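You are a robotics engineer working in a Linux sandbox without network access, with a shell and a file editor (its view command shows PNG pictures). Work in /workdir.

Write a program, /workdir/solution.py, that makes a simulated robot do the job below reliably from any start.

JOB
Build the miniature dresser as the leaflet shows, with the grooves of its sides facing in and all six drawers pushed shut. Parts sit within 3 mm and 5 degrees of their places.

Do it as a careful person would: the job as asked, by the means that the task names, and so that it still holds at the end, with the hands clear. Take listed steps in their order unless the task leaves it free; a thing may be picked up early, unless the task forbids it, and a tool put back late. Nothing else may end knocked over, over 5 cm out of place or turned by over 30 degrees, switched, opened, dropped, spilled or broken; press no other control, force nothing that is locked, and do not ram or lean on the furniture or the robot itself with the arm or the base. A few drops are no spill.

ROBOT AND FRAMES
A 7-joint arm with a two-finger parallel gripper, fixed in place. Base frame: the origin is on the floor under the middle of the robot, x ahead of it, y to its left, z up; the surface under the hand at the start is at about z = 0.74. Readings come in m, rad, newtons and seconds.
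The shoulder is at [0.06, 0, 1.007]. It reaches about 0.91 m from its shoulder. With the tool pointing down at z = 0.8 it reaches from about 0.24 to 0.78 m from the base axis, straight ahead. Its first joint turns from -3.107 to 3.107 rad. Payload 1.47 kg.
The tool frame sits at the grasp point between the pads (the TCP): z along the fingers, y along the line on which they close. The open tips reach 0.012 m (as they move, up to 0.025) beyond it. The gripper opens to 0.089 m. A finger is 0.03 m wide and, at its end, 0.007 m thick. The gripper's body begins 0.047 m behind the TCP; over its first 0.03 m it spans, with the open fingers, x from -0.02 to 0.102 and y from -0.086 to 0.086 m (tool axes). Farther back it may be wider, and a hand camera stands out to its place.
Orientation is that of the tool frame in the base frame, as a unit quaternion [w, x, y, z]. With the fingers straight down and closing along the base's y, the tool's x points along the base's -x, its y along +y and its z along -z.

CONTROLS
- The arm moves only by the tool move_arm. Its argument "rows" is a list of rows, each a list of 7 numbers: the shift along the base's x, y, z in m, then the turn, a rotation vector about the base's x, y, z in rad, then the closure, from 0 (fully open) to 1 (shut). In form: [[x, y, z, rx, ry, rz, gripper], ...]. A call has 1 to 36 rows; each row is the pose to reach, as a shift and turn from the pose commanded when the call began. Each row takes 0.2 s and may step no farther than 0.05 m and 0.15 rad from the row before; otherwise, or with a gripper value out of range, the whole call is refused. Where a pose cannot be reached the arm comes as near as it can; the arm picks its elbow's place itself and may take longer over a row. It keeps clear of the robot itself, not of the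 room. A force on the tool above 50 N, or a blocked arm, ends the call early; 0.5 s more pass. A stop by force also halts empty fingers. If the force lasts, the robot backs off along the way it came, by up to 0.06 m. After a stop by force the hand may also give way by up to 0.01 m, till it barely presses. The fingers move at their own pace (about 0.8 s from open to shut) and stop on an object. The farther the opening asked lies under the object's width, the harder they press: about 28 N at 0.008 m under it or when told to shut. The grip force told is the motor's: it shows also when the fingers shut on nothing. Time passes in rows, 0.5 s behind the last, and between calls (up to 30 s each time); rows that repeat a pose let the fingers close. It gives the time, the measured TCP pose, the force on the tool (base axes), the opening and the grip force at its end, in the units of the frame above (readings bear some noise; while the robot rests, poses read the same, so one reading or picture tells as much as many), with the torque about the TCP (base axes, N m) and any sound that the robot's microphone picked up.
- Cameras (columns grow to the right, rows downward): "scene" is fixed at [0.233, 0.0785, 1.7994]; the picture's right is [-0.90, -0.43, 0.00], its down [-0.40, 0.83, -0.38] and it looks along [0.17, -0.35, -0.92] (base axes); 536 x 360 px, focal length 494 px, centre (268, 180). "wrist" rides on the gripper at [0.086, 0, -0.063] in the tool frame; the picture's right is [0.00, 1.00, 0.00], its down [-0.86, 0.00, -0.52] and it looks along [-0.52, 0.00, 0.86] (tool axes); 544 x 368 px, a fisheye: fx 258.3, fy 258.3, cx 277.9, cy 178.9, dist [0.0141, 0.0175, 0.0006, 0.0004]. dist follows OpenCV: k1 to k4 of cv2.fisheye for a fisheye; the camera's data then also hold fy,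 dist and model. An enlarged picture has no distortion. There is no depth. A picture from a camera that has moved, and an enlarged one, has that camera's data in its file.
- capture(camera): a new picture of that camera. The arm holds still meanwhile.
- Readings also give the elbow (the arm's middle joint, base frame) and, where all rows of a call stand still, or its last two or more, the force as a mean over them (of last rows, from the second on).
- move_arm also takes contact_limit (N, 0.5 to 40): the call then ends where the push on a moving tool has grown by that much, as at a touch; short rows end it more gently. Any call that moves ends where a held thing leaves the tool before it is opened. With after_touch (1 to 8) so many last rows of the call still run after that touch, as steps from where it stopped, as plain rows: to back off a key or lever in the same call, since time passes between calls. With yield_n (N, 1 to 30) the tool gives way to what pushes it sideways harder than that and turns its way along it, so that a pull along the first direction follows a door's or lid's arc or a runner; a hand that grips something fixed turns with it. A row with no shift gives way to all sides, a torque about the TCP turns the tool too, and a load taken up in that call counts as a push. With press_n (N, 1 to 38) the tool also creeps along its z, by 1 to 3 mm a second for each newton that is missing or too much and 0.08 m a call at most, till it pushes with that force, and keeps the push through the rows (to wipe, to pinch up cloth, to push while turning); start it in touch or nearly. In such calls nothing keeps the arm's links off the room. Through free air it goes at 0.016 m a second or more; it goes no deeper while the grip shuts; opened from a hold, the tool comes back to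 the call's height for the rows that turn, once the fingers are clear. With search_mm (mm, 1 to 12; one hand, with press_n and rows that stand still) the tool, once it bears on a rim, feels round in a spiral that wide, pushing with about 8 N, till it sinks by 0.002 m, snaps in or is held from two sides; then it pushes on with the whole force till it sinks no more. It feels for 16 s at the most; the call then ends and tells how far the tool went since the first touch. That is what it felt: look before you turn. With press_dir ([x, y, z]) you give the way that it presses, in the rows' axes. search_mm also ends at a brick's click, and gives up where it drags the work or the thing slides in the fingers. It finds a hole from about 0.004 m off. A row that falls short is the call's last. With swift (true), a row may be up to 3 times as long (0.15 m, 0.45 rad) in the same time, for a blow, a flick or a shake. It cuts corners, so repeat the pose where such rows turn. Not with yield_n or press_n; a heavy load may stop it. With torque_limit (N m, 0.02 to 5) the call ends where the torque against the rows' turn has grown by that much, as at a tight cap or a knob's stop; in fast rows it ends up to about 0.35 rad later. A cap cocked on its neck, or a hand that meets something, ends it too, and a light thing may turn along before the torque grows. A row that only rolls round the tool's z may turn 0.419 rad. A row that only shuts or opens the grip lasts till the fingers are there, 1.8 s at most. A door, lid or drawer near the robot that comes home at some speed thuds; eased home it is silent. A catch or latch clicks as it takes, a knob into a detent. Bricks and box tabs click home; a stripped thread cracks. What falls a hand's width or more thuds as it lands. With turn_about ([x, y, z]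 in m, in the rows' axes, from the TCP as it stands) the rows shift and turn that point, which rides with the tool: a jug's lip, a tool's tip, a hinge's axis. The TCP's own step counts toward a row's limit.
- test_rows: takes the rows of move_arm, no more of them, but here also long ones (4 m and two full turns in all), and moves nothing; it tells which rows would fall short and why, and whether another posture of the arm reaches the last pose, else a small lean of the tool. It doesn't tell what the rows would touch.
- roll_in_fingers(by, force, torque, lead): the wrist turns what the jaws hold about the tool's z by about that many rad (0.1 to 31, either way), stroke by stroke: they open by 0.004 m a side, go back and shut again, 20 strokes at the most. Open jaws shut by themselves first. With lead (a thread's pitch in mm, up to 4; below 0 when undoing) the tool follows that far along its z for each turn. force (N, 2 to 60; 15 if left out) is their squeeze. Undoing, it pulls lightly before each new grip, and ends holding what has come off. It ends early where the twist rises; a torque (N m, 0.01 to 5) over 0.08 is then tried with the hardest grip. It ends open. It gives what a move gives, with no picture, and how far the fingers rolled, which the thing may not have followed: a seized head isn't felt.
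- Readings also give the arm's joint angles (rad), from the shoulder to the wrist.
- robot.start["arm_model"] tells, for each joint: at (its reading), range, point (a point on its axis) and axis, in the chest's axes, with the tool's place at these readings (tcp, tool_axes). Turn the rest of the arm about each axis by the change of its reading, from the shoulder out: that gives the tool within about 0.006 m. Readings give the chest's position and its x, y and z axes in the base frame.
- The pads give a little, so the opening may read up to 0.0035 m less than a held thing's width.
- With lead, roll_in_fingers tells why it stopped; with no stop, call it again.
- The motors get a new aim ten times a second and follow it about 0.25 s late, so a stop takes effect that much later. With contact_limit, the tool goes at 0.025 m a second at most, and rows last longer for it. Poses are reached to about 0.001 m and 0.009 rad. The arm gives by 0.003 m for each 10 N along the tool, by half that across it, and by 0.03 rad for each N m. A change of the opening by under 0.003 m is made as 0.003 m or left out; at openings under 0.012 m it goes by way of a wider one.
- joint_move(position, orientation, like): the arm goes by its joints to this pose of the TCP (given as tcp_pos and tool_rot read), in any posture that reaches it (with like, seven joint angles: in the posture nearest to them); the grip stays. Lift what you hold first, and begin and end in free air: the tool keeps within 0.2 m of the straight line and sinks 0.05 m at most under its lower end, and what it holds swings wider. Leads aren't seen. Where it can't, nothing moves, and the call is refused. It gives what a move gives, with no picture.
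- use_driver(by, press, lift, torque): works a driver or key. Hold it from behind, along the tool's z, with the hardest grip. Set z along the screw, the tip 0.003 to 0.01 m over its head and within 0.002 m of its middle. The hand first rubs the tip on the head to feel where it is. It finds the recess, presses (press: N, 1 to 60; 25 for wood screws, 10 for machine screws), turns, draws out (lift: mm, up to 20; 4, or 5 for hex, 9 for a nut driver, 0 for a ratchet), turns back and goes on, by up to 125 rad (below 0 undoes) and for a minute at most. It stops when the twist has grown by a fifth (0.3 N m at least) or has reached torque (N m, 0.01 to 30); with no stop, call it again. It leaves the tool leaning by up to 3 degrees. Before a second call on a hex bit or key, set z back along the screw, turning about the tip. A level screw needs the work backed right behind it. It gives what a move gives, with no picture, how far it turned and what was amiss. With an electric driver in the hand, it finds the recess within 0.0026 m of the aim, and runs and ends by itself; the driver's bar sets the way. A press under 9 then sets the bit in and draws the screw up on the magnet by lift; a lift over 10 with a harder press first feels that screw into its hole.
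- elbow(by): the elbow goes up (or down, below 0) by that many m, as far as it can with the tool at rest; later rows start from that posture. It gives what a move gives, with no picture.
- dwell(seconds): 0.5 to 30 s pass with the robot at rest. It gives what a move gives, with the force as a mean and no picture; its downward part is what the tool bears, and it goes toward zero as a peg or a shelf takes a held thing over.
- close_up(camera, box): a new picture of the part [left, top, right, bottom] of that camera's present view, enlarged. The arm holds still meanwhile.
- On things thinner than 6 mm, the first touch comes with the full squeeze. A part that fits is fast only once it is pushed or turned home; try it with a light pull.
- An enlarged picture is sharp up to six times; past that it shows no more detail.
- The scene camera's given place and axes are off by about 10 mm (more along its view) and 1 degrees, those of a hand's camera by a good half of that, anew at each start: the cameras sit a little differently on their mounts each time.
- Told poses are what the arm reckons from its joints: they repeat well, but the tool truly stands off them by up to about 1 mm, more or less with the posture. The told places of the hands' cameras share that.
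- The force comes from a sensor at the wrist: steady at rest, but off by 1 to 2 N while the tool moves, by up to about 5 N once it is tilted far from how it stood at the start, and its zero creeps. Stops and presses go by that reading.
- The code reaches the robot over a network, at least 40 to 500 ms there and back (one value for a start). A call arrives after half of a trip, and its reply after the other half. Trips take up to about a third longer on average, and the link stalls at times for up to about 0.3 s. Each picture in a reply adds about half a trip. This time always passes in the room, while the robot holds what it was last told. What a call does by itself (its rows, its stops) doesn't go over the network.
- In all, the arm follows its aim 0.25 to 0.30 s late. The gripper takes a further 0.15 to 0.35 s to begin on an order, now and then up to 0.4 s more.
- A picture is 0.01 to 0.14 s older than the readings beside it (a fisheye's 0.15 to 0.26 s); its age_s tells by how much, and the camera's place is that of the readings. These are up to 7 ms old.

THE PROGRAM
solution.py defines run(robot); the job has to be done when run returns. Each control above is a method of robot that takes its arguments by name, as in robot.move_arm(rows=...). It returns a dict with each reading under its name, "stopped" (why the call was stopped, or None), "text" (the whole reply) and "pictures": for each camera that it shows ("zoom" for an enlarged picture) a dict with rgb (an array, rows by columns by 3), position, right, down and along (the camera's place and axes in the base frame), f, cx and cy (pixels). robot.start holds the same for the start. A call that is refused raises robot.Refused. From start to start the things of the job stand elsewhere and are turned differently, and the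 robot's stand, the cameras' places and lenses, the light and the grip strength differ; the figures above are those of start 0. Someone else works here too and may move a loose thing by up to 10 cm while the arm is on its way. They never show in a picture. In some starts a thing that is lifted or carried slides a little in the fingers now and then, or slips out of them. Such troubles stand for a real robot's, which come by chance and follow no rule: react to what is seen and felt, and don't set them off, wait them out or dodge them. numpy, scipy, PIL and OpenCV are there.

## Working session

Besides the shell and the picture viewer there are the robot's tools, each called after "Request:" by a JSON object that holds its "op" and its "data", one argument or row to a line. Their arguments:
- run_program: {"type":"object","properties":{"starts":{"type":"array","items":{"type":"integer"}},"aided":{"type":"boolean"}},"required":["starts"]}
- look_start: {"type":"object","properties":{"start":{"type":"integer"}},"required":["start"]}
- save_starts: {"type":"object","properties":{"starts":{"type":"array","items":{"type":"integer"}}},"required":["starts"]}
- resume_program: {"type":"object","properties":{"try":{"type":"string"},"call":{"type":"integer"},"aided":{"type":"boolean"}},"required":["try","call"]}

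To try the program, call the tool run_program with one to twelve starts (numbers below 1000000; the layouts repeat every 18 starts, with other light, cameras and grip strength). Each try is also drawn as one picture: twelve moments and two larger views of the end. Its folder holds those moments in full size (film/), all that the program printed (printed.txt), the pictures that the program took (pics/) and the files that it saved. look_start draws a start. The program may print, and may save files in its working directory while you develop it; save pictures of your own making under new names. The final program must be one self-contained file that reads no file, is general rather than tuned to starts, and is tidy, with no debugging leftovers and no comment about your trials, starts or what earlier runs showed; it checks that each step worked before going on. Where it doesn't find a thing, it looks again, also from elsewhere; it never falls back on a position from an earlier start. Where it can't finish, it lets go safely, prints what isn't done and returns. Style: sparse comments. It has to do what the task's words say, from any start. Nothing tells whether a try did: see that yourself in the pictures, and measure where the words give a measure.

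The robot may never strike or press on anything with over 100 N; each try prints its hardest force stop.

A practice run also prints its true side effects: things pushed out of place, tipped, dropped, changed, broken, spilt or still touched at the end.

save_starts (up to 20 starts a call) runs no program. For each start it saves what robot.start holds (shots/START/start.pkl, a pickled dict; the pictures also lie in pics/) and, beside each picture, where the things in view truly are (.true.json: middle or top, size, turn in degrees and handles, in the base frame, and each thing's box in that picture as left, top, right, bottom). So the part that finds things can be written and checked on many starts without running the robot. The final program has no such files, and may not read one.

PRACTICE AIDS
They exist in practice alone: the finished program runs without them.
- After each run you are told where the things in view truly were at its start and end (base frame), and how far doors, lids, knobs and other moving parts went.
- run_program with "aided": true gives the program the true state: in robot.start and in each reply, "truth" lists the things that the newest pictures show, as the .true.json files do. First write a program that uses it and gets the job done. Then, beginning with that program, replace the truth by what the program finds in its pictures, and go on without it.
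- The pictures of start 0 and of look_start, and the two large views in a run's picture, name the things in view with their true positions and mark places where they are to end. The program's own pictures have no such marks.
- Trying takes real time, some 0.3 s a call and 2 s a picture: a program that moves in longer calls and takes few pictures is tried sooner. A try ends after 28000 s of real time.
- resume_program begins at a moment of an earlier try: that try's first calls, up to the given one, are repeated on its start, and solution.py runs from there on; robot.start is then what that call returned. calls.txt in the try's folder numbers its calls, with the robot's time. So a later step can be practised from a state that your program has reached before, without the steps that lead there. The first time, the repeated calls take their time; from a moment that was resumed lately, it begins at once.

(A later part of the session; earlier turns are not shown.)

```bash
cd /workdir && wc -l src/*.py && cat mk.sh && cat src/10_geom.py src/20_parts.py src/25_kinds.py
```

```text
  180 src/10_geom.py
   79 src/20_parts.py
  147 src/25_kinds.py
  186 src/30_vision.py
  104 src/35_search.py
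  171 src/40_arm.py
  228 src/50_bench.py
  209 src/60_scout.py
  151 src/65_plan.py
  393 src/70_job.py
 1848 total
#!/bin/bash
cd /workdir; cat src/*.py "$@" > solution.py; python3 -c "import solution" && wc -l solution.py
"""Builds the miniature dresser: finds each part in pictures, fits it by sight and touch, and checks it."""
import collections
import contextlib
import copy
import itertools

import cv2
import numpy as np
from scipy.optimize import least_squares
from scipy.spatial import ConvexHull, cKDTree
from scipy.spatial.transform import Rotation
from scipy.stats import theilslopes

MM = 0.001
DEG = np.pi / 180
inv = np.linalg.inv
norm = np.linalg.norm


# ---------------------------------------------------------------- frames

def frame(rot=None, pos=(0, 0, 0)):
    m = np.eye(4)
    if rot is not None:
        m[:3, :3] = rot
    m[:3, 3] = pos
    return m


def shift(x=0.0, y=0.0, z=0.0):
    """A translation given in mm."""
    return frame(pos=(x * MM, y * MM, z * MM))


def turn(axis, degrees):
    return frame(Rotation.from_euler(axis, degrees, degrees=True).as_matrix())


def twist(d):
    return frame(cv2.Rodrigues(np.array(d[3:6], float))[0], d[:3])


def rotvec(m):
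    return Rotation.from_matrix(m[:3, :3]).as_rotvec()


def apply(m, points):
    return points @ m[:3, :3].T + m[:3, 3]


def gap(a, b):
    """Distance (mm) and angle (degrees) between two poses."""
    d = inv(a) @ b
    return norm(d[:3, 3]) / MM, norm(rotvec(d)) / DEG


def level(m):
    return frame(pos=m[:3, 3]) @ turn("z", np.arctan2(m[1, 0], m[0, 0]) / DEG)


def spread(*values):
    """Three lengths in mm and three angles in degrees, as a vector in m and rad."""
    return np.array(values, float) * np.repeat([MM, DEG], 3)


# ---------------------------------------------------------------- solids

class Solid:
    """A convex solid through a row of polygons (mm)."""

    def __init__(self, rings):
        rings = np.array(rings, float) * MM
        self.points = rings.reshape(-1, 3)
        self.edges = np.array([(r[i - 1], r[i]) for r in rings for i in range(len(r))]
                              + [pair for a, b in zip(rings, rings[1:]) for pair in zip(a, b)])
        self.planes = np.unique(ConvexHull(self.points).equations.round(7), axis=0)

    def depth(self, points):
        """Negative inside; outside it is a lower bound of the distance."""
        return (points @ self.planes[:, :3].T + self.planes[:, 3]).max(axis=-1)

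    def span(self, eye, points, grow):
        """Where each ray from the eye (0) to its point (1) enters and leaves the solid."""
        room = grow - self.planes[:, :3] @ eye - self.planes[:, 3]
        rate = (points - eye) @ self.planes[:, :3].T
        t = room / np.where(np.abs(rate) < 1e-12, 1e-12, rate)
        return np.where(rate <= -1e-12, t, 0).max(axis=1), np.where(rate > -1e-12, t, 1).min(axis=1).clip(None, 1)


def pm(width, middle=0.0):
    return middle - width / 2, middle + width / 2


def loft(axis, *sections):
    """A solid through rectangles, each given by its place along the axis and its two other ranges."""
    return Solid([[np.insert(np.array([u[i], v[j]], float), axis, at) for i, j in ((0, 0), (1, 0), (1, 1), (0, 1))]
                  for at, u, v in sections])


def box(x, y, z):
    return loft(2, (z[0], x, y), (z[1], x, y))


def lathe(height, *sections):
    """A round solid along y, from pairs of place and radius."""
    angles = np.arange(18) * 20 * DEG
    return Solid([np.c_[r * np.cos(angles), y + 0 * angles, height + r * np.sin(angles)] for y, r in sections])


class Body:
    """Convex solids less holes."""

    def __init__(self, solids, holes=()):
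        self.solids, self.holes = list(solids), list(holes)
        self.corners = np.vstack([s.points for s in self.solids])
        self.low, self.high = self.corners.min(axis=0), self.corners.max(axis=0)
        self.middle = (self.low + self.high) / 2
        self.radius = norm(self.corners - self.middle, axis=1).max()

    def distance(self, points):
        """A lower bound of the points' least distance from the solids, in mm."""
        near = points[((points > self.low - 0.03) & (points < self.high + 0.03)).all(axis=1)]
        return min(30.0, *(s.depth(near).min() / MM for s in self.solids)) if len(near) else 30.0

    def contains(self, points):
        inside = np.any([s.depth(points) < 1e-7 for s in self.solids], axis=0)
        for hole in self.holes:
            inside &= hole.depth(points) > 1e-6
        return inside

    def hides(self, eye, points):
        """Which points this body hides from the eye (all in its own frame)."""
        hidden = np.zeros(len(points), bool)
        cuts = [h.span(eye, points, 0.05 * MM) for h in self.holes]
        for solid in self.solids:
            a, b = solid.span(eye, points, -0.05 * MM)
            inside = b - a
            for c, d in cuts:
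                inside = inside - (np.minimum(b, d) - np.maximum(a, c)).clip(0)
            hidden |= inside > 1e-4
        return hidden


class Shape(Body):
    """A body with short edge pieces for matching against pictures, and surface points for clearance."""

    def __init__(self, solids, holes=()):
        super().__init__(solids, holes)
        segments = np.vstack([s.edges for s in self.solids + self.holes])
        lengths = norm(segments[:, 1] - segments[:, 0], axis=1)
        counts = np.ceil(lengths / MM - 1e-6).astype(int)
        edge = np.repeat(np.arange(len(counts)), counts)
        rank = np.concatenate([np.arange(n) for n in counts])
        share = (rank + 0.5) / counts[edge]
        along = (segments[edge, 1] - segments[edge, 0]) / lengths[edge, None]
        points = segments[edge, 0] + along * (share * lengths[edge])[:, None]
        u = np.cross(along, [0.36, 0.48, 0.8])
        u /= norm(u, axis=1)[:, None]
        angles = np.arange(90) * 4 * DEG + 0.05
        around = u[:, None] * np.cos(angles)[:, None] + np.cross(along, u)[:, None] * np.sin(angles)[:, None]
        wood = self.contains(points[:, None] + 0.08 * MM * around)
        bend = np.abs(wood.mean(axis=1) - 0.5) * 360
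        keep = (bend > 15) & (bend < 170)
        keep &= np.isin(np.arange(len(keep)), np.unique(points.round(6), axis=0, return_index=True)[1])
        self.points, self.along, self.around, self.wood = points[keep], along[keep], around[keep], wood[keep]
        self.rank, self.bend, self.length = (rank - counts[edge] // 2)[keep], bend[keep], lengths[edge][keep] / MM
        self.group, self.stress = np.abs(self.along).argmax(axis=1), np.ones(3)
        grid = np.stack(np.meshgrid(*(np.linspace(a, b, 2 + int((b - a) / (6 * MM)))
                                      for a, b in zip(self.low, self.high))), axis=-1).reshape(-1, 3)
        self.skin = np.vstack([self.corners, self.points[self.rank % 4 == 0], grid[self.contains(grid)]])
        core = np.random.default_rng(0).uniform(self.low + 1.5 * MM, self.high - 1.5 * MM, (400, 3))
        self.core = core[self.contains(core)][:120]

    def stressed(self, *stress):
        """The same shape, with its edges along x, y and z counting by these factors."""
        other = copy.copy(self)
        other.stress = np.array(stress)
        return other


# ---------------------------------------------------------------- the kit and the hand (mm)
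# The dresser's frame lies in the middle of the base's top: x to the right, y to the back, z up.

WORKTOP, BOARD, TABLE, ABOVE_ALL = 740.0, -20.0, -29.0, 105.0
STANDOFF = 60.0
HEIGHT, GROOVES, GROOVE = 90.2, (29.5, 61.2), 5.1
DOWN = frame([[0, -1, 0], [-1, 0, 0], [0, 0, -1]])
CAMERA = frame([[0, -0.856, -0.517], [1, 0, 0], [0, -0.517, 0.856]], (0.086, 0, -0.063))


def panel(thick, faces):
    return Shape([box(pm(thick), pm(48), (0, HEIGHT)),
                  loft(2, (-12.8, pm(thick - 4), pm(28)), (-9.8, pm(thick), pm(32)), (0, pm(thick), pm(32))),
                  loft(2, (HEIGHT, pm(thick), pm(20)), (HEIGHT + 7, pm(thick), pm(20)),
                       (HEIGHT + 10, pm(thick - 4), pm(16)))],
                 [box(pm(3, s * (thick - 3) / 2), pm(48), pm(GROOVE, z)) for s in faces for z in GROOVES])


def rail():
    xs = np.linspace(-62, 62, 13)
    tops = 16.4 + 4.6 * np.cos(xs * np.pi / 62)
    return Shape([loft(0, (a, pm(5), (0, h)), (b, pm(5), (0, k))) for a, b, h, k in zip(xs, xs[1:], tops, tops[1:])]
                 + [loft(2, (-8, pm(11.4, x), pm(2.4)), (-6, pm(14, x), pm(5)), (0, pm(14, x), pm(5)))
                    for x in (-31, 31)])


MORTISES = ((-61, 8.5), (0, 10.5), (61, 8.5))
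BASE = Shape([box(pm(148), pm(66), (BOARD, 0))],
             [box(pm(w, x), pm(32.5, -3), (-14, 0)) for x, w in MORTISES] + [box(pm(130.6), pm(4.5, 23.6), (-12, 0))])
SIDE, DIVIDER, RAIL = panel(8, [1]), panel(10, [-1, 1]), rail()
BACK = Shape([loft(2, (0, pm(128.3), pm(2.3)), (1.6, pm(130), pm(4)), (100.4, pm(130), pm(4)),
                   (102, pm(130), pm(2.3)))])
TOP = Shape([box(pm(144), pm(58), (0, 9))],
            [box(pm(w, x), pm(20.5, -2), (0, 9)) for x, w in MORTISES]
            + [box(pm(14.5, x), pm(5.5, 19), (0, 9)) for x in (-31, 31)])
SHELF = Shape([loft(1, (-24, pm(55), pm(2.1)), (-22.2, pm(57.4), pm(4.5)), (22.2, pm(57.4), pm(4.5)),
                    (24, pm(55), pm(2.1)))])
DRAWER = Shape([loft(1, (-24, pm(51), (0, 26)), (21.75, pm(51), (0, 26)), (24, pm(48), (1.5, 24.5)))],
               [box(pm(45), (-19.1, 19.4), (3, 26))])
KNOB = [lathe(13, (-32.2, 3.6), (-29.6, 4.6), (-26.3, 2.1)), lathe(13, (-26.3, 2.1), (-24, 2.1))]
RIM = np.array([(s * x, y, 26) for s in (-1, 1) for y in range(-15, 16, 5) for x in (24, 20.5)]) * MM
DECK = box(pm(846), (-222, 99), (TABLE, BOARD))


def leaflet(left, right, foot):
    """The room that the leaflet takes up as it leans back on its stand."""
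    return loft(2, (TABLE, (left, right), (foot, foot + 210)), (275, (left, right), (foot + 165, foot + 210)))


def tip(opening):
    """How far the fingertips reach beyond the TCP at this opening."""
    return np.sqrt(55 ** 2 - (opening / 2 - 9) ** 2) - 30


class Hand(Body):
    """Fingers, gripper, camera and wrist at one opening, in the tool's frame."""

    made = {}

    def __init__(self, opening):
        end, solids = tip(opening), []
        for s in (-1, 1):
            def out(a, b):
                return sorted((s * (opening / 2 + a), s * (opening / 2 + b)))
            solids += [box(pm(30), out(0, 7), (end - 20, end)), box(pm(30), out(0, 13), (end - 42, end - 20)),
                       box(pm(36), out(2, 19), (-50, end - 39)), box(pm(24), out(2, 34), (-62, end - 52))]
        self.shown = Body(solids + [box((-20, 29), pm(70), (-60, -47))])
        super().__init__(solids + [box(pm(40), pm(max(110, opening + 84)), (-77, -47)),
                                   box((20, 102), pm(44), (-90, -47)), box(pm(84), pm(120), (-150, -77)),
                                   box(pm(130), pm(130), (-320, -150))])

    @classmethod
    def at(cls, opening):
        key = round(opening)
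        if key not in cls.made:
            cls.made[key] = cls(key)
        return cls.made[key]


class Grasp:
    """A hold on a part: the tool's pose in the part's frame, and the width between the pads."""

    def __init__(self, pose, width, cost=0.0):
        self.pose, self.width, self.cost = pose, width, cost


def pinch(pads, side, lean, width, cost):
    """A grasp from the middle of the pads, the camera's side (0 is the front) and the lean towards it."""
    return Grasp(shift(*pads) @ turn("z", side) @ DOWN @ turn("y", -lean) @ shift(z=10 - tip(width)), width, cost)


def handles(shape):
    """Grasps all round a small part, for moving it to a better place."""
    size, found = (shape.high - shape.low) / MM, []
    for side, lean in itertools.product((0, 90, 180, 270), (0, 20, -20, 45, -45, 135, -135)):
        width, depth = size[:2] if side % 180 == 0 else size[1::-1]
        corner = [0, -np.sign(lean) * (depth / 2 - 9) * (abs(lean) > 20), np.sign(90 - abs(lean)) * (size[2] / 2 - 6)]
        if width < 70:
            found.append(pinch(shape.middle / MM + apply(turn("z", side), corner), side, lean, width, abs(lean) / 45))
    return found


def panel_grasps(thick):
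    """Grasps on a side or the divider: by its edges, and by its faces for when it has fallen on an edge."""
    return ([pinch((0, 0, HEIGHT - below), side, lean, 48, abs(lean) / 25) for side in (90, 270)
             for lean, below in ((0, 22), (12, 22), (-12, 22), (25, 22), (-25, 22), (45, 12), (-45, 12))]
            + [pinch((0, y, HEIGHT - 14), side, lean * np.sign(y) * np.sign(side - 90), thick, 3)
               for y in (-11, 11) for side in (0, 180) for lean in (38, 50)])


def lying_handles(thick):
    """Grasps from above on a side or the divider that lies on a face or on an edge."""
    return [pinch(apply(turn("z", side), [0, -np.sign(lean) * out, 45]), side, lean, width, abs(abs(lean) - 90) / 45)
            for side, width, out in ((0, thick, 13), (180, thick, 13), (90, 48, 0), (270, 48, 0))
            for lean in (70, 90, 110, -70, -90, -110)]


class Kind:
    """A sort of part: its shape, wood and number, the turns that leave it the same, how it rests and is held."""

    def __init__(self, name, shape, wood, count=0, same="", rests=(), grasps=(), knob=None):
        self.name, self.shape, self.wood, self.count = name, shape, np.array(wood), count
        self.rests, self.grasps = rests, list(grasps)
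        self.bulk = Shape(shape.solids + knob, shape.holes) if knob else shape
        self.front = Shape(knob) if knob else shape
        self.same = [np.eye(4)] + [self.turned(axis, 180) for axis in same]
        width, depth, _ = shape.high - shape.low
        self.thin = depth < 6 * MM
        self.turns = [self.turned("z", yaw) @ self.turned("x", flip) for flip in (0, 180)
                      for yaw in range(0, 360, 90 if abs(width - depth) < 5 * MM else 180)]
        self.twins = [self]

    def turned(self, axis, degrees):
        centre = frame(pos=self.shape.middle)
        return centre @ turn(axis, degrees) @ inv(centre)


# Hues as log(R/G) and log(G/B) less the board's, each with its spread.
RED, DARK, PALE = ((0.42, 0.12), (0.12, 0.16)), ((0.08, -0.08), (0.07, 0.05)), ((0.07, 0.14), (0.1, 0.11))
UPRIGHT, BACK_DOWN, SIDE_DOWN = np.eye(4), turn("x", -90), turn("y", 90)
TUMBLED = [BACK_DOWN, SIDE_DOWN, turn("y", -90), turn("x", 180), turn("xy", (90, 20)), turn("xy", (90, -20))]
PROPPED = [turn(axis, angle) for axis in "xy" for angle in (27, -27)]
ON_TOP = HEIGHT + 9 - BOARD
PANEL_RESTS = [(UPRIGHT, 0), (SIDE_DOWN, 0), (BACK_DOWN, 0)]

KINDS = {k.name: k for k in (
    Kind("base", BASE, DARK),
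    Kind("side", SIDE, RED, 2, "", PANEL_RESTS, panel_grasps(8)),
    Kind("divider", DIVIDER, RED, 1, "z", PANEL_RESTS, panel_grasps(10)),
    Kind("back", BACK, PALE, 1, "xyz", [(turn("x", 3), 0), (BACK_DOWN, 0)],
         [pinch((x, 0, 87), side, lean, 4, abs(lean) / 25 + (x * (180 - side) < 0) / 2)
          for x in (-31, 31) for side in (90, 270) for lean in (0, 12, -12, 22, -22)]),
    Kind("top", TOP, DARK, 1, "y", [(UPRIGHT, 9), (UPRIGHT, 0)],
         [pinch((x, 0, z), side, lean, 58, abs(lean) / 15 + abs(x) / 10)
          for x in (0, -48, 48) for side in (90, 270) for lean, z in ((0, 8), (0, 11), (10, 10), (-10, 10))]),
    Kind("shelf", SHELF, PALE, 4, "xyz", [(UPRIGHT, 9), (UPRIGHT, 0)],
         [pinch((0, -25, 5.3), 0, lean, 57.4, abs(lean - 10) / 10) for lean in (10, 6, 14, 0)]),
    Kind("drawer", DRAWER, PALE, 6, "", [(UPRIGHT, 0), (UPRIGHT, -9)] + [(rot, 0) for rot in TUMBLED + PROPPED],
         [pinch((0, -21, z), 0, lean, 51, abs(lean - 15) / 15)
          for lean, z in ((15, 18), (8, 17), (25, 19.5), (35, 20.5))], KNOB),
    Kind("rail", RAIL, RED, 1, "z", [(UPRIGHT, 0), (BACK_DOWN, 0), (UPRIGHT, ON_TOP), (BACK_DOWN, ON_TOP)],
         [pinch((0, 0, 15), side, lean, 5, abs(lean) / 20) for side in (90, 270) for lean in (0, 12, -12)]))}
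KINDS["side"].twins = KINDS["divider"].twins = [KINDS["side"], KINDS["divider"]]

# For moving a part to a better place: the grasps, and the ways to set it down, each with the grasps that lead on.
HANDLES = {name: handles(KINDS[name].shape) for name in ("top", "shelf", "drawer")}
HANDLES["drawer"] += [pinch(pads, side + about, lean, wall, 1 + abs(lean) / 45)
                      for pads, side, wall in (((-24, 0, 25), 0, 3), ((24, 0, 25), 0, 3), ((0, 21.7, 25), 90, 4.6))
                      for about in (0, 180) for lean in (0, 18, -18, 50, -50)]
STAGES = {name: [(UPRIGHT, KINDS[name].grasps)] for name in HANDLES}
STAGES["drawer"] += [(rot, [g for g in HANDLES["drawer"] if g.pose[2, 2] < -0.6]) for rot in TUMBLED[:3]]
for panel_name, thickness in (("side", 8), ("divider", 10)):
    HANDLES[panel_name] = lying_handles(thickness)
    # One that lies on an edge is set down aslant, so that it lies over on a face.
    STAGES[panel_name] = ([(turn("y", angle), KINDS[panel_name].grasps) for angle in (90, -90)]
                          + [(turn("xy", angles), HANDLES[panel_name]) for angles in itertools.product((90, -90), (28, -28))])

# A fallen rail is taken by its edges (FLAT), laid on the top (LEDGE), tilted (SCOOPED) and taken again (SLANTED).
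FLAT = [Grasp(inv(BACK_DOWN) @ pinch((0, 10.5, 9.4), side, 0, 21, 0).pose, 21) for side in (90, 270)]
LEDGE = shift(0, -19.5, HEIGHT + 11.5) @ turn("z", 180) @ BACK_DOWN
SCOOPED = shift(0, -31.5, HEIGHT + 11) @ turn("x", 73) @ shift(0, 8.5, -11.5)
SLANTED = [pinch((0, 0, 28.8), side, lean, 5, 0) for side in (90, 270) for lean in (40, -40)]

# Offsets for one try after another: along the camera's line of sight, where doubt is greatest, and across it.
NUDGES = ((0, 0), (0, 0), (1.2, 0), (-1.2, 0), (0, 0.8), (0, -0.8), (2.4, 0), (-2.4, 0))


class Slot:
    """Where a part belongs. It engages `stroke` mm before its seat and is let go at one of the `stops`."""

    def __init__(self, name, seat, stroke, stops=(0,), aside=0.0):
        self.name, self.kind, self.seat = name, KINDS[name.split()[-1]], seat
        self.stroke, self.stops, self.slides = stroke, stops, stops[0] > 0
        self.out = np.array([0, -1, 0] if self.slides else [0, 0, 1])
        self.approach = shift(y=aside) @ self.at(stroke + 15)
        self.nudges = [shift(b, 0, a) if self.slides else shift(a, b) for a, b in NUDGES]

    def at(self, out):
        return shift(*(self.out * out)) @ self.seat


COLUMNS = (("left", -31), ("right", 31))
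FLOORS = (0.0, *(z + 2.0 for z in GROOVES))
SLOTS = ([Slot("left side", shift(-61, -3), 12.8), Slot("right side", shift(61, -3) @ turn("z", 180), 12.8),
          Slot("divider", shift(0, -3), 12.8), Slot("back", shift(0, 23.6, -12), 12, aside=4),
          Slot("top", shift(0, -1, HEIGHT), 10)]
         + [Slot(f"{tier} {column} shelf", shift(x, -3, z), 48, (25, 29))
            for tier, z in zip(("lower", "upper"), GROOVES) for column, x in COLUMNS]
         + [Slot(f"{tier} {column} drawer", shift(x, -3, z + 0.4), 48, (26, 30))
            for tier, z in zip(("bottom", "middle", "upper"), FLOORS) for column, x in COLUMNS]
         + [Slot("rail", shift(0, 18, HEIGHT + 9), 8)])


class Part:
    def __init__(self, kind, pose):
        self.kind, self.pose, self.slot, self.moves = kind, pose, None, 0

    @property
    def centre(self):
        return apply(self.pose, self.kind.shape.middle)

    @property
    def corners(self):
        return apply(self.pose, self.kind.bulk.corners)
```

```bash
cd /workdir && cat src/65_plan.py
```

```text
# ---------------------------------------------------------------- choosing how to take and bring a part

class Pick:
    """A way to take a part: its pose (of those that look alike), the grasp, and the room at each finger."""

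    def __init__(self, part, pose, grasp, room, cost):
        self.part, self.pose, self.grasp, self.room, self.cost = part, pose, grasp, room, cost
        self.tool, self.joints, self.hold = pose @ grasp.pose, None, inv(grasp.pose)


Way = collections.namedtuple("Way", "joints cost stop")


def tight(clearance):
    return max(0.0, 5 - clearance) ** 2 / 8


class Planner(Scout):
    def strain(self, poses):
        """A posture that carries the tool through these poses, with its cost; None if there is none."""
        best = None
        for first in self.arm.chain.postures(poses[0]):
            path = [first] + [self.arm.chain.solve(pose, first) for pose in poses[1:]]
            if all(q is not None and apart(q, first) < 1.2 for q in path):
                cost = 0.15 * apart(first, self.arm.joints) + max(
                    abs(q[2]) + 2 * max(0, 0.9 - q[3]) + 2 * max(0, q[3] - 2.7) + 2 * max(0, abs(q[6]) - 2.7) for q in path)
                if best is None or cost < best.cost:
                    best = Way(first, cost, 0)
        return best

    def way_in(self, slot, part, grasp, need):
        """How to fit a part that is held like this; None if it can't be done."""
        cloud, first = self.cloud(part), self.site @ slot.approach @ grasp.pose
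        shut, wide = Hand.at(grasp.width), Hand.at(grasp.width + 8)
        for stop in slot.stops:
            last = self.site @ slot.at(stop) @ grasp.pose
            coming = [between(first, last, s) for s in (0, 0.5, 1)]
            leaving = coming if slot.slides else [last @ shift(z=-back) for back in (0, 15, 35)]
            clear = min(self.clearance(hand, pose, cloud) for hand, poses in ((shut, coming), (wide, leaving))
                        for pose in poses)
            way = self.strain([first, last, shift(z=25) @ first]) if clear > need else None
            if way:
                return Way(way.joints, way.cost + tight(clear) + 0.1 * (stop - slot.stops[0]), stop)
        return None

    def way_down(self, part, pose, grasp):
        """How to set down a part that is held like this; None if it can't be done."""
        cloud, tool = self.cloud(part), pose @ grasp.pose
        clear = min(self.clearance(Hand.at(grasp.width + more), tool @ shift(z=-back), cloud)
                    for more, back in ((0, 0), (8, 0), (8, 25)))
        return self.strain([shift(z=25) @ tool, tool, tool @ shift(z=-STANDOFF)]) if clear > 0.8 else None

    def raised(self, part, pose, grasp):
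        """The grasp, moved up until the fingers clear what the part lies on; None if too little is left to hold."""
        rise = 1.7 - self.clearance(Hand.at(grasp.width), pose @ grasp.pose, np.zeros((0, 3)))
        if rise <= 0:
            return grasp
        moved = inv(pose) @ shift(z=rise) @ pose @ grasp.pose
        x, y, z = apply(inv(moved), part.kind.shape.points).T / MM
        held = (np.abs(x) < 14) & (y > grasp.width / 2 - 1.5) & (np.abs(z - tip(grasp.width) + 10) < 9)
        return Grasp(moved, grasp.width, grasp.cost + rise / 10) if held.sum() >= 5 else None

    def picks(self, part, grasps):
        """The ways to take this part with a clear hand, whether in reach or not."""
        cloud, others = self.cloud(), self.cloud(part)
        for same, grasp in itertools.product(part.kind.same, grasps):
            pose = part.pose @ same
            grasp = (pose @ grasp.pose)[2, 2] < -0.6 and self.raised(part, pose, grasp)
            if not grasp:
                continue
            tool = pose @ grasp.pose
            clear, room = max((min(self.clearance(Hand.at(grasp.width + 2 * room), tool @ shift(z=-back), cloud)
                                   for back in (0, 25)), room) for room in (9, 7, 5, 3.5))
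            clear = min(clear, self.clearance(Hand.at(grasp.width), tool, others))
            if clear > 1.5 and self.clearance(Hand.at(grasp.width + 4), tool, cloud) > 1:
                eye = (tool @ shift(z=-STANDOFF) @ CAMERA)[:3, 3]
                failures = sum(gap(tool, other)[0] < 8 and gap(tool, other)[1] < 4 for other in self.failed)
                yield Pick(part, pose, grasp, room, grasp.cost + tight(clear) + 2 * self.hidden(part, eye) + 2 * failures)

    def choose(self, picks, onward):
        """The cheapest pick in reach for which there is a way onward."""
        best = None
        for pick in sorted(picks, key=lambda p: p.cost):
            if best and pick.cost >= best.cost:
                break
            way = self.strain([pick.tool @ shift(z=-STANDOFF), pick.tool, shift(z=25) @ pick.tool])
            then = way and onward(pick)
            if then:
                pick.joints, pick.cost = way.joints, pick.cost + way.cost + then.cost
                best = pick if best is None or pick.cost < best.cost else best
        return best

    def blockers(self, slot, grasp=None):
        """The loose parts that lie where a part would come in, or the hand that holds it so."""
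        bodies = [(slot.kind.bulk, pose) for pose in (slot.approach, slot.at(slot.stroke))]
        if grasp and slot.slides:
            bodies += [(Hand.at(grasp.width + 8), pose @ grasp.pose) for pose in (slot.approach, slot.at(slot.stops[0]))]
        return [p for p in self.loose if any(
            body.distance(apply(inv(self.site @ pose) @ p.pose, p.kind.bulk.skin)) < 5 for body, pose in bodies)]

    def plan(self, slot, parts):
        blockers = self.blockers(slot)
        picks = [pick for part in parts if all(b is part for b in blockers) for pick in self.picks(part, slot.kind.grasps)]
        need = 0.5 - 0.8 * min(self.setbacks, 3)
        return self.choose(picks, lambda pick: self.way_in(slot, pick.part, pick.grasp, need))

    def plan_flat(self, rails):
        return self.choose([pick for rail in rails for pick in self.picks(rail, FLAT)],
                           lambda pick: self.way_down(pick.part, self.site @ LEDGE, pick.grasp))

    def free_places(self, part, taken, may_stay):
        """Spots on the open board, the handiest first."""
        spots = np.array([(x, y) for x in range(-360, 391, 15) for y in range(-185, 61, 15) if abs(x) > 135 or y < -165])
        points = apply(self.home, np.c_[spots, np.zeros(len(spots))] * MM)
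        room = taken.query(points[:, :2])[0] / MM
        reach, way = norm(points[:, :2] - self.arm.chain.shoulder[:2], axis=1), norm(points - part.centre, axis=1)
        found = []
        for k in np.argsort(8 * np.abs(reach - 0.48) + (45 + part.kind.bulk.radius / MM - room).clip(0) / 20 + way):
            if room[k] > 52 and (may_stay or way[k] > 0.07) and all(norm(spots[k] - other) > 50 for other in found):
                found.append(spots[k])
        return found[:6]

    def stages(self, part):
        """The ways to set a part down that a turn of the hand allows and that leave it no worse, the best first."""
        ups = np.array([(part.pose @ same)[2, :3] for same in part.kind.same])
        stages = [(rot, grasps) for rot, grasps in STAGES[part.kind.name]
                  if rot[2, 2] > ups[:, 2].max() - 0.7 and (ups @ rot[2, :3]).max() > -0.5]
        return sorted(stages, key=lambda stage: -2 * stage[0][2, 2] - (ups @ stage[0][2, :3]).max())

    def plan_move(self, slot, part):
        """A pick and a new resting pose from which the part is easier to fit, or is out of the way."""
        kind, was, wanted = part.kind, part.pose, part.kind is slot.kind
        picks, taken = list(self.picks(part, HANDLES[kind.name])), cKDTree(np.vstack([self.cloud(part), self.racks])[:, :2])
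        spots = self.free_places(part, taken, wanted) if picks else ()
        for (rot, next_grasps), spot in itertools.product(self.stages(part), spots):
            goals = []
            for yaw in range(0, 360, 30):
                part.pose = self.home @ shift(*spot) @ turn("z", yaw) @ resting(kind.bulk, rot)
                if taken.query(apply(part.pose, kind.bulk.skin)[:, :2])[0].min() < 14 * MM:
                    continue
                if not wanted:
                    goals.append((gap(was, part.pose)[1], part.pose))
                elif later := self.choose(self.picks(part, next_grasps), lambda pick: Way(None, 0, 0)):
                    goals.append((later.cost, part.pose))
            part.pose = was
            for _, goal in sorted(goals, key=lambda g: g[0]):
                if pick := self.choose(map(copy.copy, picks), lambda p: self.way_down(part, goal, p.grasp)):
                    return pick, goal
        return None
```

```bash
cd /workdir && cat src/70_job.py
```

```text
# ---------------------------------------------------------------- the job

class Builder(Planner):
    """Takes the parts and fits them. `place` is the dresser's pose as the last picture had it, which cancels the
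    errors of the arm and the camera."""

    def __init__(self, robot):
        super().__init__(robot)
        self.pick, self.lost, self.place, self.done = None, None, self.site, set()

    # ------------------------------------------------------------ taking and setting down

    def sight(self, part):
        """Measures a loose part from close by. False if it lies otherwise than was thought."""
        view, was, kind = self.arm.look_at(part.corners, 11), part.pose, part.kind
        sigma = (1.5, 3, 0.6, 4, 0.3, 3) if kind.thin else (3, 3, 1.5, 2, 2, 3)
        fit = self.study(part, view, frame(self.site[:3, :3], part.centre), sigma)
        part.pose = fit.pose
        if fit.support < (0.45 if self.likeness(part, [view]) > 0.25 else 0.65):
            part.pose = was
            raise Trouble(f"the {kind.name} isn't where it was")
        if kind.name in ("side", "drawer") and not self.identify(part, [view], 8):
            return False
        part.pose = fit.pose
        return np.abs(part.corners - apply(was, kind.bulk.corners)).max() < 6 * MM

    def take(self, pick):
        """Picks a part up. False if it has to be planned anew."""
        self.pick, pick.part.pose = pick, pick.pose
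        self.travel(pick.tool @ shift(z=-STANDOFF), pick.joints)
        self.arm.grip(pick.grasp.width + 2 * pick.room)
        if not self.sight(pick.part):
            return False
        pick.pose, pick.tool = pick.part.pose, pick.part.pose @ pick.grasp.pose
        self.grab(pick, (pick.tool @ shift(z=-45), 10), (pick.tool, 5))
        return True

    def grab(self, pick, *legs):
        """Goes in along these legs, grips and lifts."""
        arm, start = self.arm, self.arm.aim
        if arm.move(*legs, touch=6):
            arm.grip(max(0.0, pick.grasp.width - 9))
            if self.gripping():
                self.held, self.hold = pick.part, inv(arm.pose) @ pick.pose
                pick.hold = self.hold
                arm.go(shift(z=25) @ arm.aim, 5)
                self.check_hold(10)
                return
            arm.grip(pick.grasp.width + 2 * pick.room)
        arm.go(start, 8)
        raise Trouble(f"the fingers didn't get hold of the {pick.part.kind.name}")

    def scoop(self, slot, pick):
        """Lays a flat rail over the top's front edge, then tilts it up with one finger and takes it by its faces."""
        part, lift = pick.part, shift(z=-6.5)
        self.set_down(self.site @ LEDGE)
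        pick = self.pick = self.choose([Pick(part, self.site @ SCOOPED, grasp, 6, 0) for grasp in SLANTED],
                                       lambda p: self.way_in(slot, part, p.grasp, 0))
        if not pick:
            raise Trouble("it can't be reached from below")
        self.arm.grip(pick.grasp.width + 2 * pick.room)
        self.travel(lift @ pick.tool @ shift(z=-STANDOFF), pick.joints)
        if not self.locate(self.arm.look_at(part.corners, 40), slot):
            raise Trouble("the dresser isn't where it was")
        pick.pose, pick.tool = self.place @ SCOOPED, self.place @ SCOOPED @ pick.grasp.pose
        self.grab(pick, (lift @ pick.tool @ shift(z=-30), 8), (lift @ pick.tool, 3), (pick.tool, 2))

    def gripping(self):
        return abs(self.arm.opening - self.pick.grasp.width) < 2.4

    def check_hold(self, margin, need=0.35):
        """Measures how the held part sits in the fingers, and gives the picture."""
        part, kind = self.held, self.held.kind
        view = self.arm.look_at(apply(self.arm.pose @ self.hold, kind.shape.corners), margin)
        # An edge-on view tells little, so each such fit starts from the hold as it was taken, lest errors add up.
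        part.pose, pads = view.tool @ (self.pick.hold if kind.thin else self.hold), view.tool @ shift(z=12)
        doubts = [(1, 1, 2, 1, 0.8, 1), (0.7, 0.08, (3, 1, 4, 1, 2, 1))] if kind.thin else [
            (0.8, 0.4, 0.7, 0.4, 0.6, 0.6), (0.85, 0.03, (2, 0.4, 2, 0.6, 3, 1)), (0.58, 0.08, (7, 0.5, 7, 1, 10, 1.5))]
        fit = widen(lambda sigma: self.study(part, view, pads, sigma), *doubts)
        if fit.support < need or not self.gripping():
            raise Trouble(f"the {kind.name} isn't seen in the fingers")
        if fit.support > 0.35:
            part.pose, self.hold = fit.pose, inv(view.tool) @ fit.pose
        return view

    def let_go(self, way=None):
        """Opens the fingers and draws back, along the tool or by this shift."""
        arm, part, self.held = self.arm, self.held, None
        part.pose = arm.pose @ self.hold
        arm.grip(self.pick.grasp.width + 8)
        arm.go(arm.aim @ shift(z=-STANDOFF) if way is None else way @ arm.aim, 8)

    def set_down(self, pose, seed=None, doubt=0):
        tool = pose @ inv(self.hold)
        way = self.strain([shift(z=25) @ tool, tool])
        if not way and seed is None:
            raise Trouble("the place is out of reach")
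        self.travel(shift(z=25) @ tool, way.joints if way else seed)
        self.check_hold(10, need=0)
        tool = pose @ inv(self.hold)
        self.arm.move((shift(z=15) @ tool, 4), (shift(z=5) @ tool, 4), (shift(z=-1.5 - doubt) @ tool, 1), touch=4)
        self.let_go()

    def put_back(self):
        """Returns the held part to where it lay. One that isn't seen in the fingers may hang lower than it did."""
        doubt = 0
        try:
            self.check_hold(10)
        except Trouble:
            doubt = 30
            self.hold = inv(self.arm.pose) @ shift(z=-doubt) @ self.arm.pose @ self.hold
        self.set_down(self.pick.pose, self.pick.joints, doubt)

    def make_room(self, slot):
        """Moves a part to a free place, to take it better or to get it out of the way."""
        wanted = [p for p in self.loose if p.kind is slot.kind]
        centres = [p.centre for p in wanted] + [(self.site @ slot.approach)[:3, 3]]
        blockers = self.blockers(slot, slot.kind.grasps[0])

        def rank(part):
            return 0.05 * part.moves - (part in blockers) + min(norm(part.centre - c) for c in centres)

        for part in sorted((p for p in self.loose if wanted and p.kind.name in HANDLES and rank(p) < 0.2), key=rank):
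            if found := self.plan_move(slot, part):
                if self.take(found[0]):
                    part.moves += 1
                    self.set_down(found[1])
                return
        raise Trouble(f"no {slot.kind.name} can be brought to its place")

    # ------------------------------------------------------------ fitting

    def locate(self, view, slot):
        """Takes the dresser's pose from a view. False if the view doesn't show it."""
        fit = self.match(view, slot)
        shown = fit.support > (0.36 if gap(fit.pose, self.place)[0] < 2 else 0.47)
        if shown:
            self.place = fit.pose
            self.follow(fit.pose)
        return shown

    def tool_for(self, pose):
        return self.place @ pose @ inv(self.hold)

    def outward(self, slot, distance):
        return shift(*(self.site[:3, :3] @ slot.out * distance))

    def standing(self, slot):
        """How far each corner of the held part stands out from its seat (mm)."""
        corners, pose = slot.kind.shape.corners, inv(self.place) @ self.arm.pose @ self.hold
        return (apply(pose, corners) - apply(slot.seat, corners)) @ slot.out / MM

    def gauge(self, slot):
        """Measures the held part and the dresser in one picture. False if it doesn't show the dresser."""
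        return self.locate(self.check_hold(20), slot)

    def line_up(self, slot):
        for first in (True, False, False, False):
            if not self.gauge(slot) and first:
                raise Trouble("the dresser isn't where it was")
            goal = self.tool_for(slot.at(slot.stroke + 2.5))
            length, angle = gap(self.arm.pose, goal)
            self.arm.move((goal, 3), touch=6)
            if length < 2.5 and angle < 1.2:
                return

    def feed(self, slot, nudge, *legs):
        self.arm.move(*((self.tool_for(nudge @ slot.at(out)), pace) for out, pace in legs), touch=5)
        self.gauge(slot)
        return self.standing(slot)

    def back_out(self, slot, clear):
        """Draws the held part straight out, till it is this far (mm) from engaging."""
        self.arm.go(self.outward(slot, max(0.0, slot.stroke + clear - self.standing(slot).min())) @ self.arm.aim, 2.5)

    def push_in(self, slot, stop):
        """Lines the held part up and feeds it in, backing out for another try where it catches."""
        for nudge in slot.nudges:
            self.line_up(slot)
            if slot.slides:
                out = self.feed(slot, nudge, (slot.stroke + 1.5, 1), (slot.stroke - 7, 1))
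                if out.mean() < slot.stroke - 3.5:
                    out = self.feed(slot, nudge, (stop, 2))
            else:
                out = self.feed(slot, nudge, (slot.stroke + 1.5, 1), (slot.stroke - 5, 1), (2, 2.5), (-1.5, 1))
            if out.max() < (stop + 9 if slot.slides else slot.stroke - 5):
                return out.mean()
            self.back_out(slot, 4)
        raise Trouble("it doesn't go in")

    def shut(self, slot, out):
        """Pushes a shelf or drawer home with the fingertips, one each side of the knob."""
        arm, opening = self.arm, 22
        # The higher a drawer lies, the farther the back leans away behind it until `snug` has been at it.
        height, overlap, end = (9, 0, -0.028 * slot.seat[2, 3] / MM) if slot.kind.name == "drawer" else (-1, 3, 0.3)
        for lean in (18, 15, 24):
            tips = shift(0, -24, height) @ DOWN @ turn("y", -lean) @ shift(15, 0, overlap - tip(opening))
            ready, near, flush, home = (self.place @ slot.at(d) @ tips for d in (out + 18, out + 3, min(out, 3), end))
            if way := self.strain([ready, home]):
                arm.grip(opening)
                self.travel(ready, way.joints)
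                arm.move((near, 5), (flush, 2.5), (home, 1), touch=9)
                arm.go(shift(z=42) @ self.outward(slot, 28) @ arm.aim, 10)
                arm.grip(72)
                return
        raise Trouble("the fingers can't reach it to push it shut")

    def snug(self):
        """Drawers drag their shelves in, which tips the back in its groove. One fingertip draws it upright again."""
        arm, opening, slot = self.arm, 80, SLOTS[3]
        tips = min((shift(0, 25.2, 66) @ turn("x", -11) @ shift(y=-opening / 2) @ turn("z", side) @ DOWN
                    @ shift(z=-tip(opening)) for side in (90, 270)), key=lambda t: gap(arm.aim, self.site @ t)[1])
        behind = shift(y=7) @ tips
        if way := self.strain([self.site @ behind @ shift(z=-STANDOFF), self.site @ tips]):
            arm.grip(opening)
            self.travel(self.site @ behind @ shift(z=-STANDOFF), way.joints)
            if self.locate(arm.look_at(self.base.corners, 50), slot):
                if arm.move((self.place @ behind, 5), touch=4):
                    arm.move((self.place @ tips, 1), touch=4)
                    arm.go(self.place @ behind, 3)
                arm.go(arm.aim @ shift(z=-STANDOFF), 8)

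    def spot(self, part, view):
        """The pose of a fitted part in the dresser's frame, if the view shows it in or before its place."""
        slot, kind, was = part.slot, part.kind, part.pose
        if slot.slides:
            guesses = [(0, kind.front, (0.4, 4, 0.25, 0.3, 0.3, 0.5))]
            guesses += [(out, kind.bulk, (0.6, 5, 0.8, 2, 0.5, 1.5)) for out in (12, 24, 36)]
        else:
            guesses = [(0, kind.bulk, (1, 1.5, 1.5, 1.5, 1, 1)), (slot.stroke / 2, kind.bulk, (3, 3, 5, 3, 3, 2))]
        for out, shape, sigma in guesses:
            part.pose = self.place @ slot.at(out)
            fit = self.measure(part, [view], sigma, shape)
            part.pose = was
            if fit.support > (0.6 if out else 0.48) and (slot.slides or fit.balance > 0.33):
                return inv(self.place) @ fit.pose
        return None

    def examine(self, part):
        """How far a fitted part stands out of its place (mm), and whether it sits well. Doubt gets a second look."""
        slot, middle, verdicts = part.slot, part.kind.shape.middle, []
        for sides in ((), (0, 20, -20), (-35, 35, -60, 60)):
            if sides and not self.visit(self.vantage(part.centre, 230, side, 12) for side in sides):
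                continue
            view = self.arm.look_at(apply(self.site @ slot.seat, part.kind.bulk.corners), 22)
            seen = self.spot(part, view) if self.locate(view, slot) else None
            if seen is not None:
                offset, angle = (apply(seen, middle) - apply(slot.seat, middle)) / MM, gap(seen, slot.seat)[1]
                out = offset @ slot.out
                sits = -3.2 < out < 2.3 and norm(offset - out * slot.out) < 2.5 and angle < 4
                part.pose = self.site @ (slot.seat if sits and angle < 0.8 else seen)
                verdicts.append((out, sits))
                if sits or slot.slides or len(verdicts) > 1:
                    break
        if not verdicts:
            self.lost = part
            raise Trouble("it isn't seen in its place")
        return verdicts[-1]

    def confirm(self, part):
        """Checks a fitted part. One that slides is pushed again if need be; any other is then taken anew."""
        slot = part.slot
        self.done.discard(slot)
        out, sits = self.examine(part)
        for _ in range(2):
            if slot.slides and out > 1.5:
                self.shut(slot, out)
                out, sits = self.examine(part)
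        if not sits:
            part.slot = slot if slot.slides else None
            raise Trouble("it doesn't sit in its place")
        self.done.add(slot)

    def install(self, slot):
        part = self.held
        way = self.way_in(slot, part, Grasp(inv(self.hold), self.pick.grasp.width), -3)
        if not way:
            raise Trouble("it can't be fitted as it is held")
        self.place = self.site
        self.travel(self.tool_for(slot.approach), way.joints)
        try:
            out = self.push_in(slot, way.stop)
        except (Trouble, self.robot.Refused):
            self.back_out(slot, 18)
            raise
        part.slot = slot
        self.let_go(self.outward(slot, 38) if slot.slides else None)
        if slot.slides:
            self.shut(slot, out)
        part.pose = self.site @ slot.seat

    # ------------------------------------------------------------ the steps

    def step(self, slot):
        """Does the next thing that this slot needs."""
        wanted = [p for p in self.loose if p.kind is slot.kind]
        if fitted := [p for p in self.parts if p.slot is slot]:
            self.confirm(fitted[0])
        elif pick := self.plan(slot, wanted):
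            if self.take(pick):
                self.install(slot)
        elif pick := slot.name == "rail" and self.plan_flat(wanted):
            if self.take(pick):
                self.scoop(slot, pick)
                self.install(slot)
        else:
            self.make_room(slot)

    def recover(self, slot):
        """Puts back what is still held, and looks again where things may have changed."""
        pick, centre = self.pick, self.arm.pose[:3, 3]
        if self.held and self.gripping():
            self.failed.append(pick.tool)
            self.put_back()
            centre = pick.part.centre
        elif pick and not self.held:
            self.failed.append(pick.tool)
        lost, self.held, self.lost, self.pick = self.held or self.lost, None, None, None
        count = len(self.parts) + (not any(p.kind is slot.kind and p.slot in (None, slot) for p in self.parts))
        if lost:
            self.parts.remove(lost)
        self.review(count, centre)
        self.find_dresser(slot)
        if lost and lost.kind is slot.kind and self.lacking(slot.kind) and len(self.parts) < count:
            lost.slot, lost.pose = slot, self.site @ slot.seat
            self.parts.append(lost)

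    def fill(self, slot):
        self.pick, self.failed, self.setbacks, troubled = None, [], 0, False
        for _ in range(20):
            try:
                if troubled:
                    self.recover(slot)
                troubled = False
                self.step(slot)
            except (Trouble, self.robot.Refused) as trouble:
                print(f"{slot.name}: {trouble}")
                self.setbacks, troubled = self.setbacks + 1, True
            if slot in self.done or self.setbacks > 6:
                break
        if slot not in self.done:
            raise Trouble(f"the {slot.name} couldn't be fitted")

    def prepare(self):
        for last in (False, False, True):
            try:
                self.find_base()
                self.calibrate()
                break
            except Trouble:
                if last:
                    raise
        self.review(len(SLOTS))
        self.racks = self.cloud(*(p for p in self.parts if p.kind.name == "drawer"))

    def assemble(self):
        """Fills the slots in the leaflet's order, then checks the drawers once more from the front."""
        for slot in SLOTS:
            if slot not in self.done:
                self.fill(slot)
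        with contextlib.suppress(Trouble):
            self.snug()
        self.visit(self.vantage(apply(self.site, np.array([0, -27, 45]) * MM), 220, side, 12) for side in (0, 20, -20))
        for slot in SLOTS:
            if slot.kind.name == "drawer":
                self.fill(slot)

    def build(self):
        self.prepare()
        self.assemble()

    def withdraw(self):
        """Sets down what is still held, and takes the hand well clear."""
        if self.held and self.gripping():
            try:
                self.put_back()
            except Trouble:
                if self.held:
                    self.arm.move((shift(z=-350) @ self.arm.aim, 5), touch=4)
                    self.let_go()
        self.held = None
        self.overlook(self.base.centre, 380)


def run(robot):
    builder = Builder(robot)
    for task in (builder.build, builder.withdraw):
        try:
            task()
        except (Trouble, robot.Refused) as trouble:
            print(f"Stopped: {trouble}.")
    undone = [slot.name for slot in SLOTS if slot not in builder.done]
    print(f"Not done: {', '.join(undone)}." if undone else "The dresser is built and its drawers are shut.")
```

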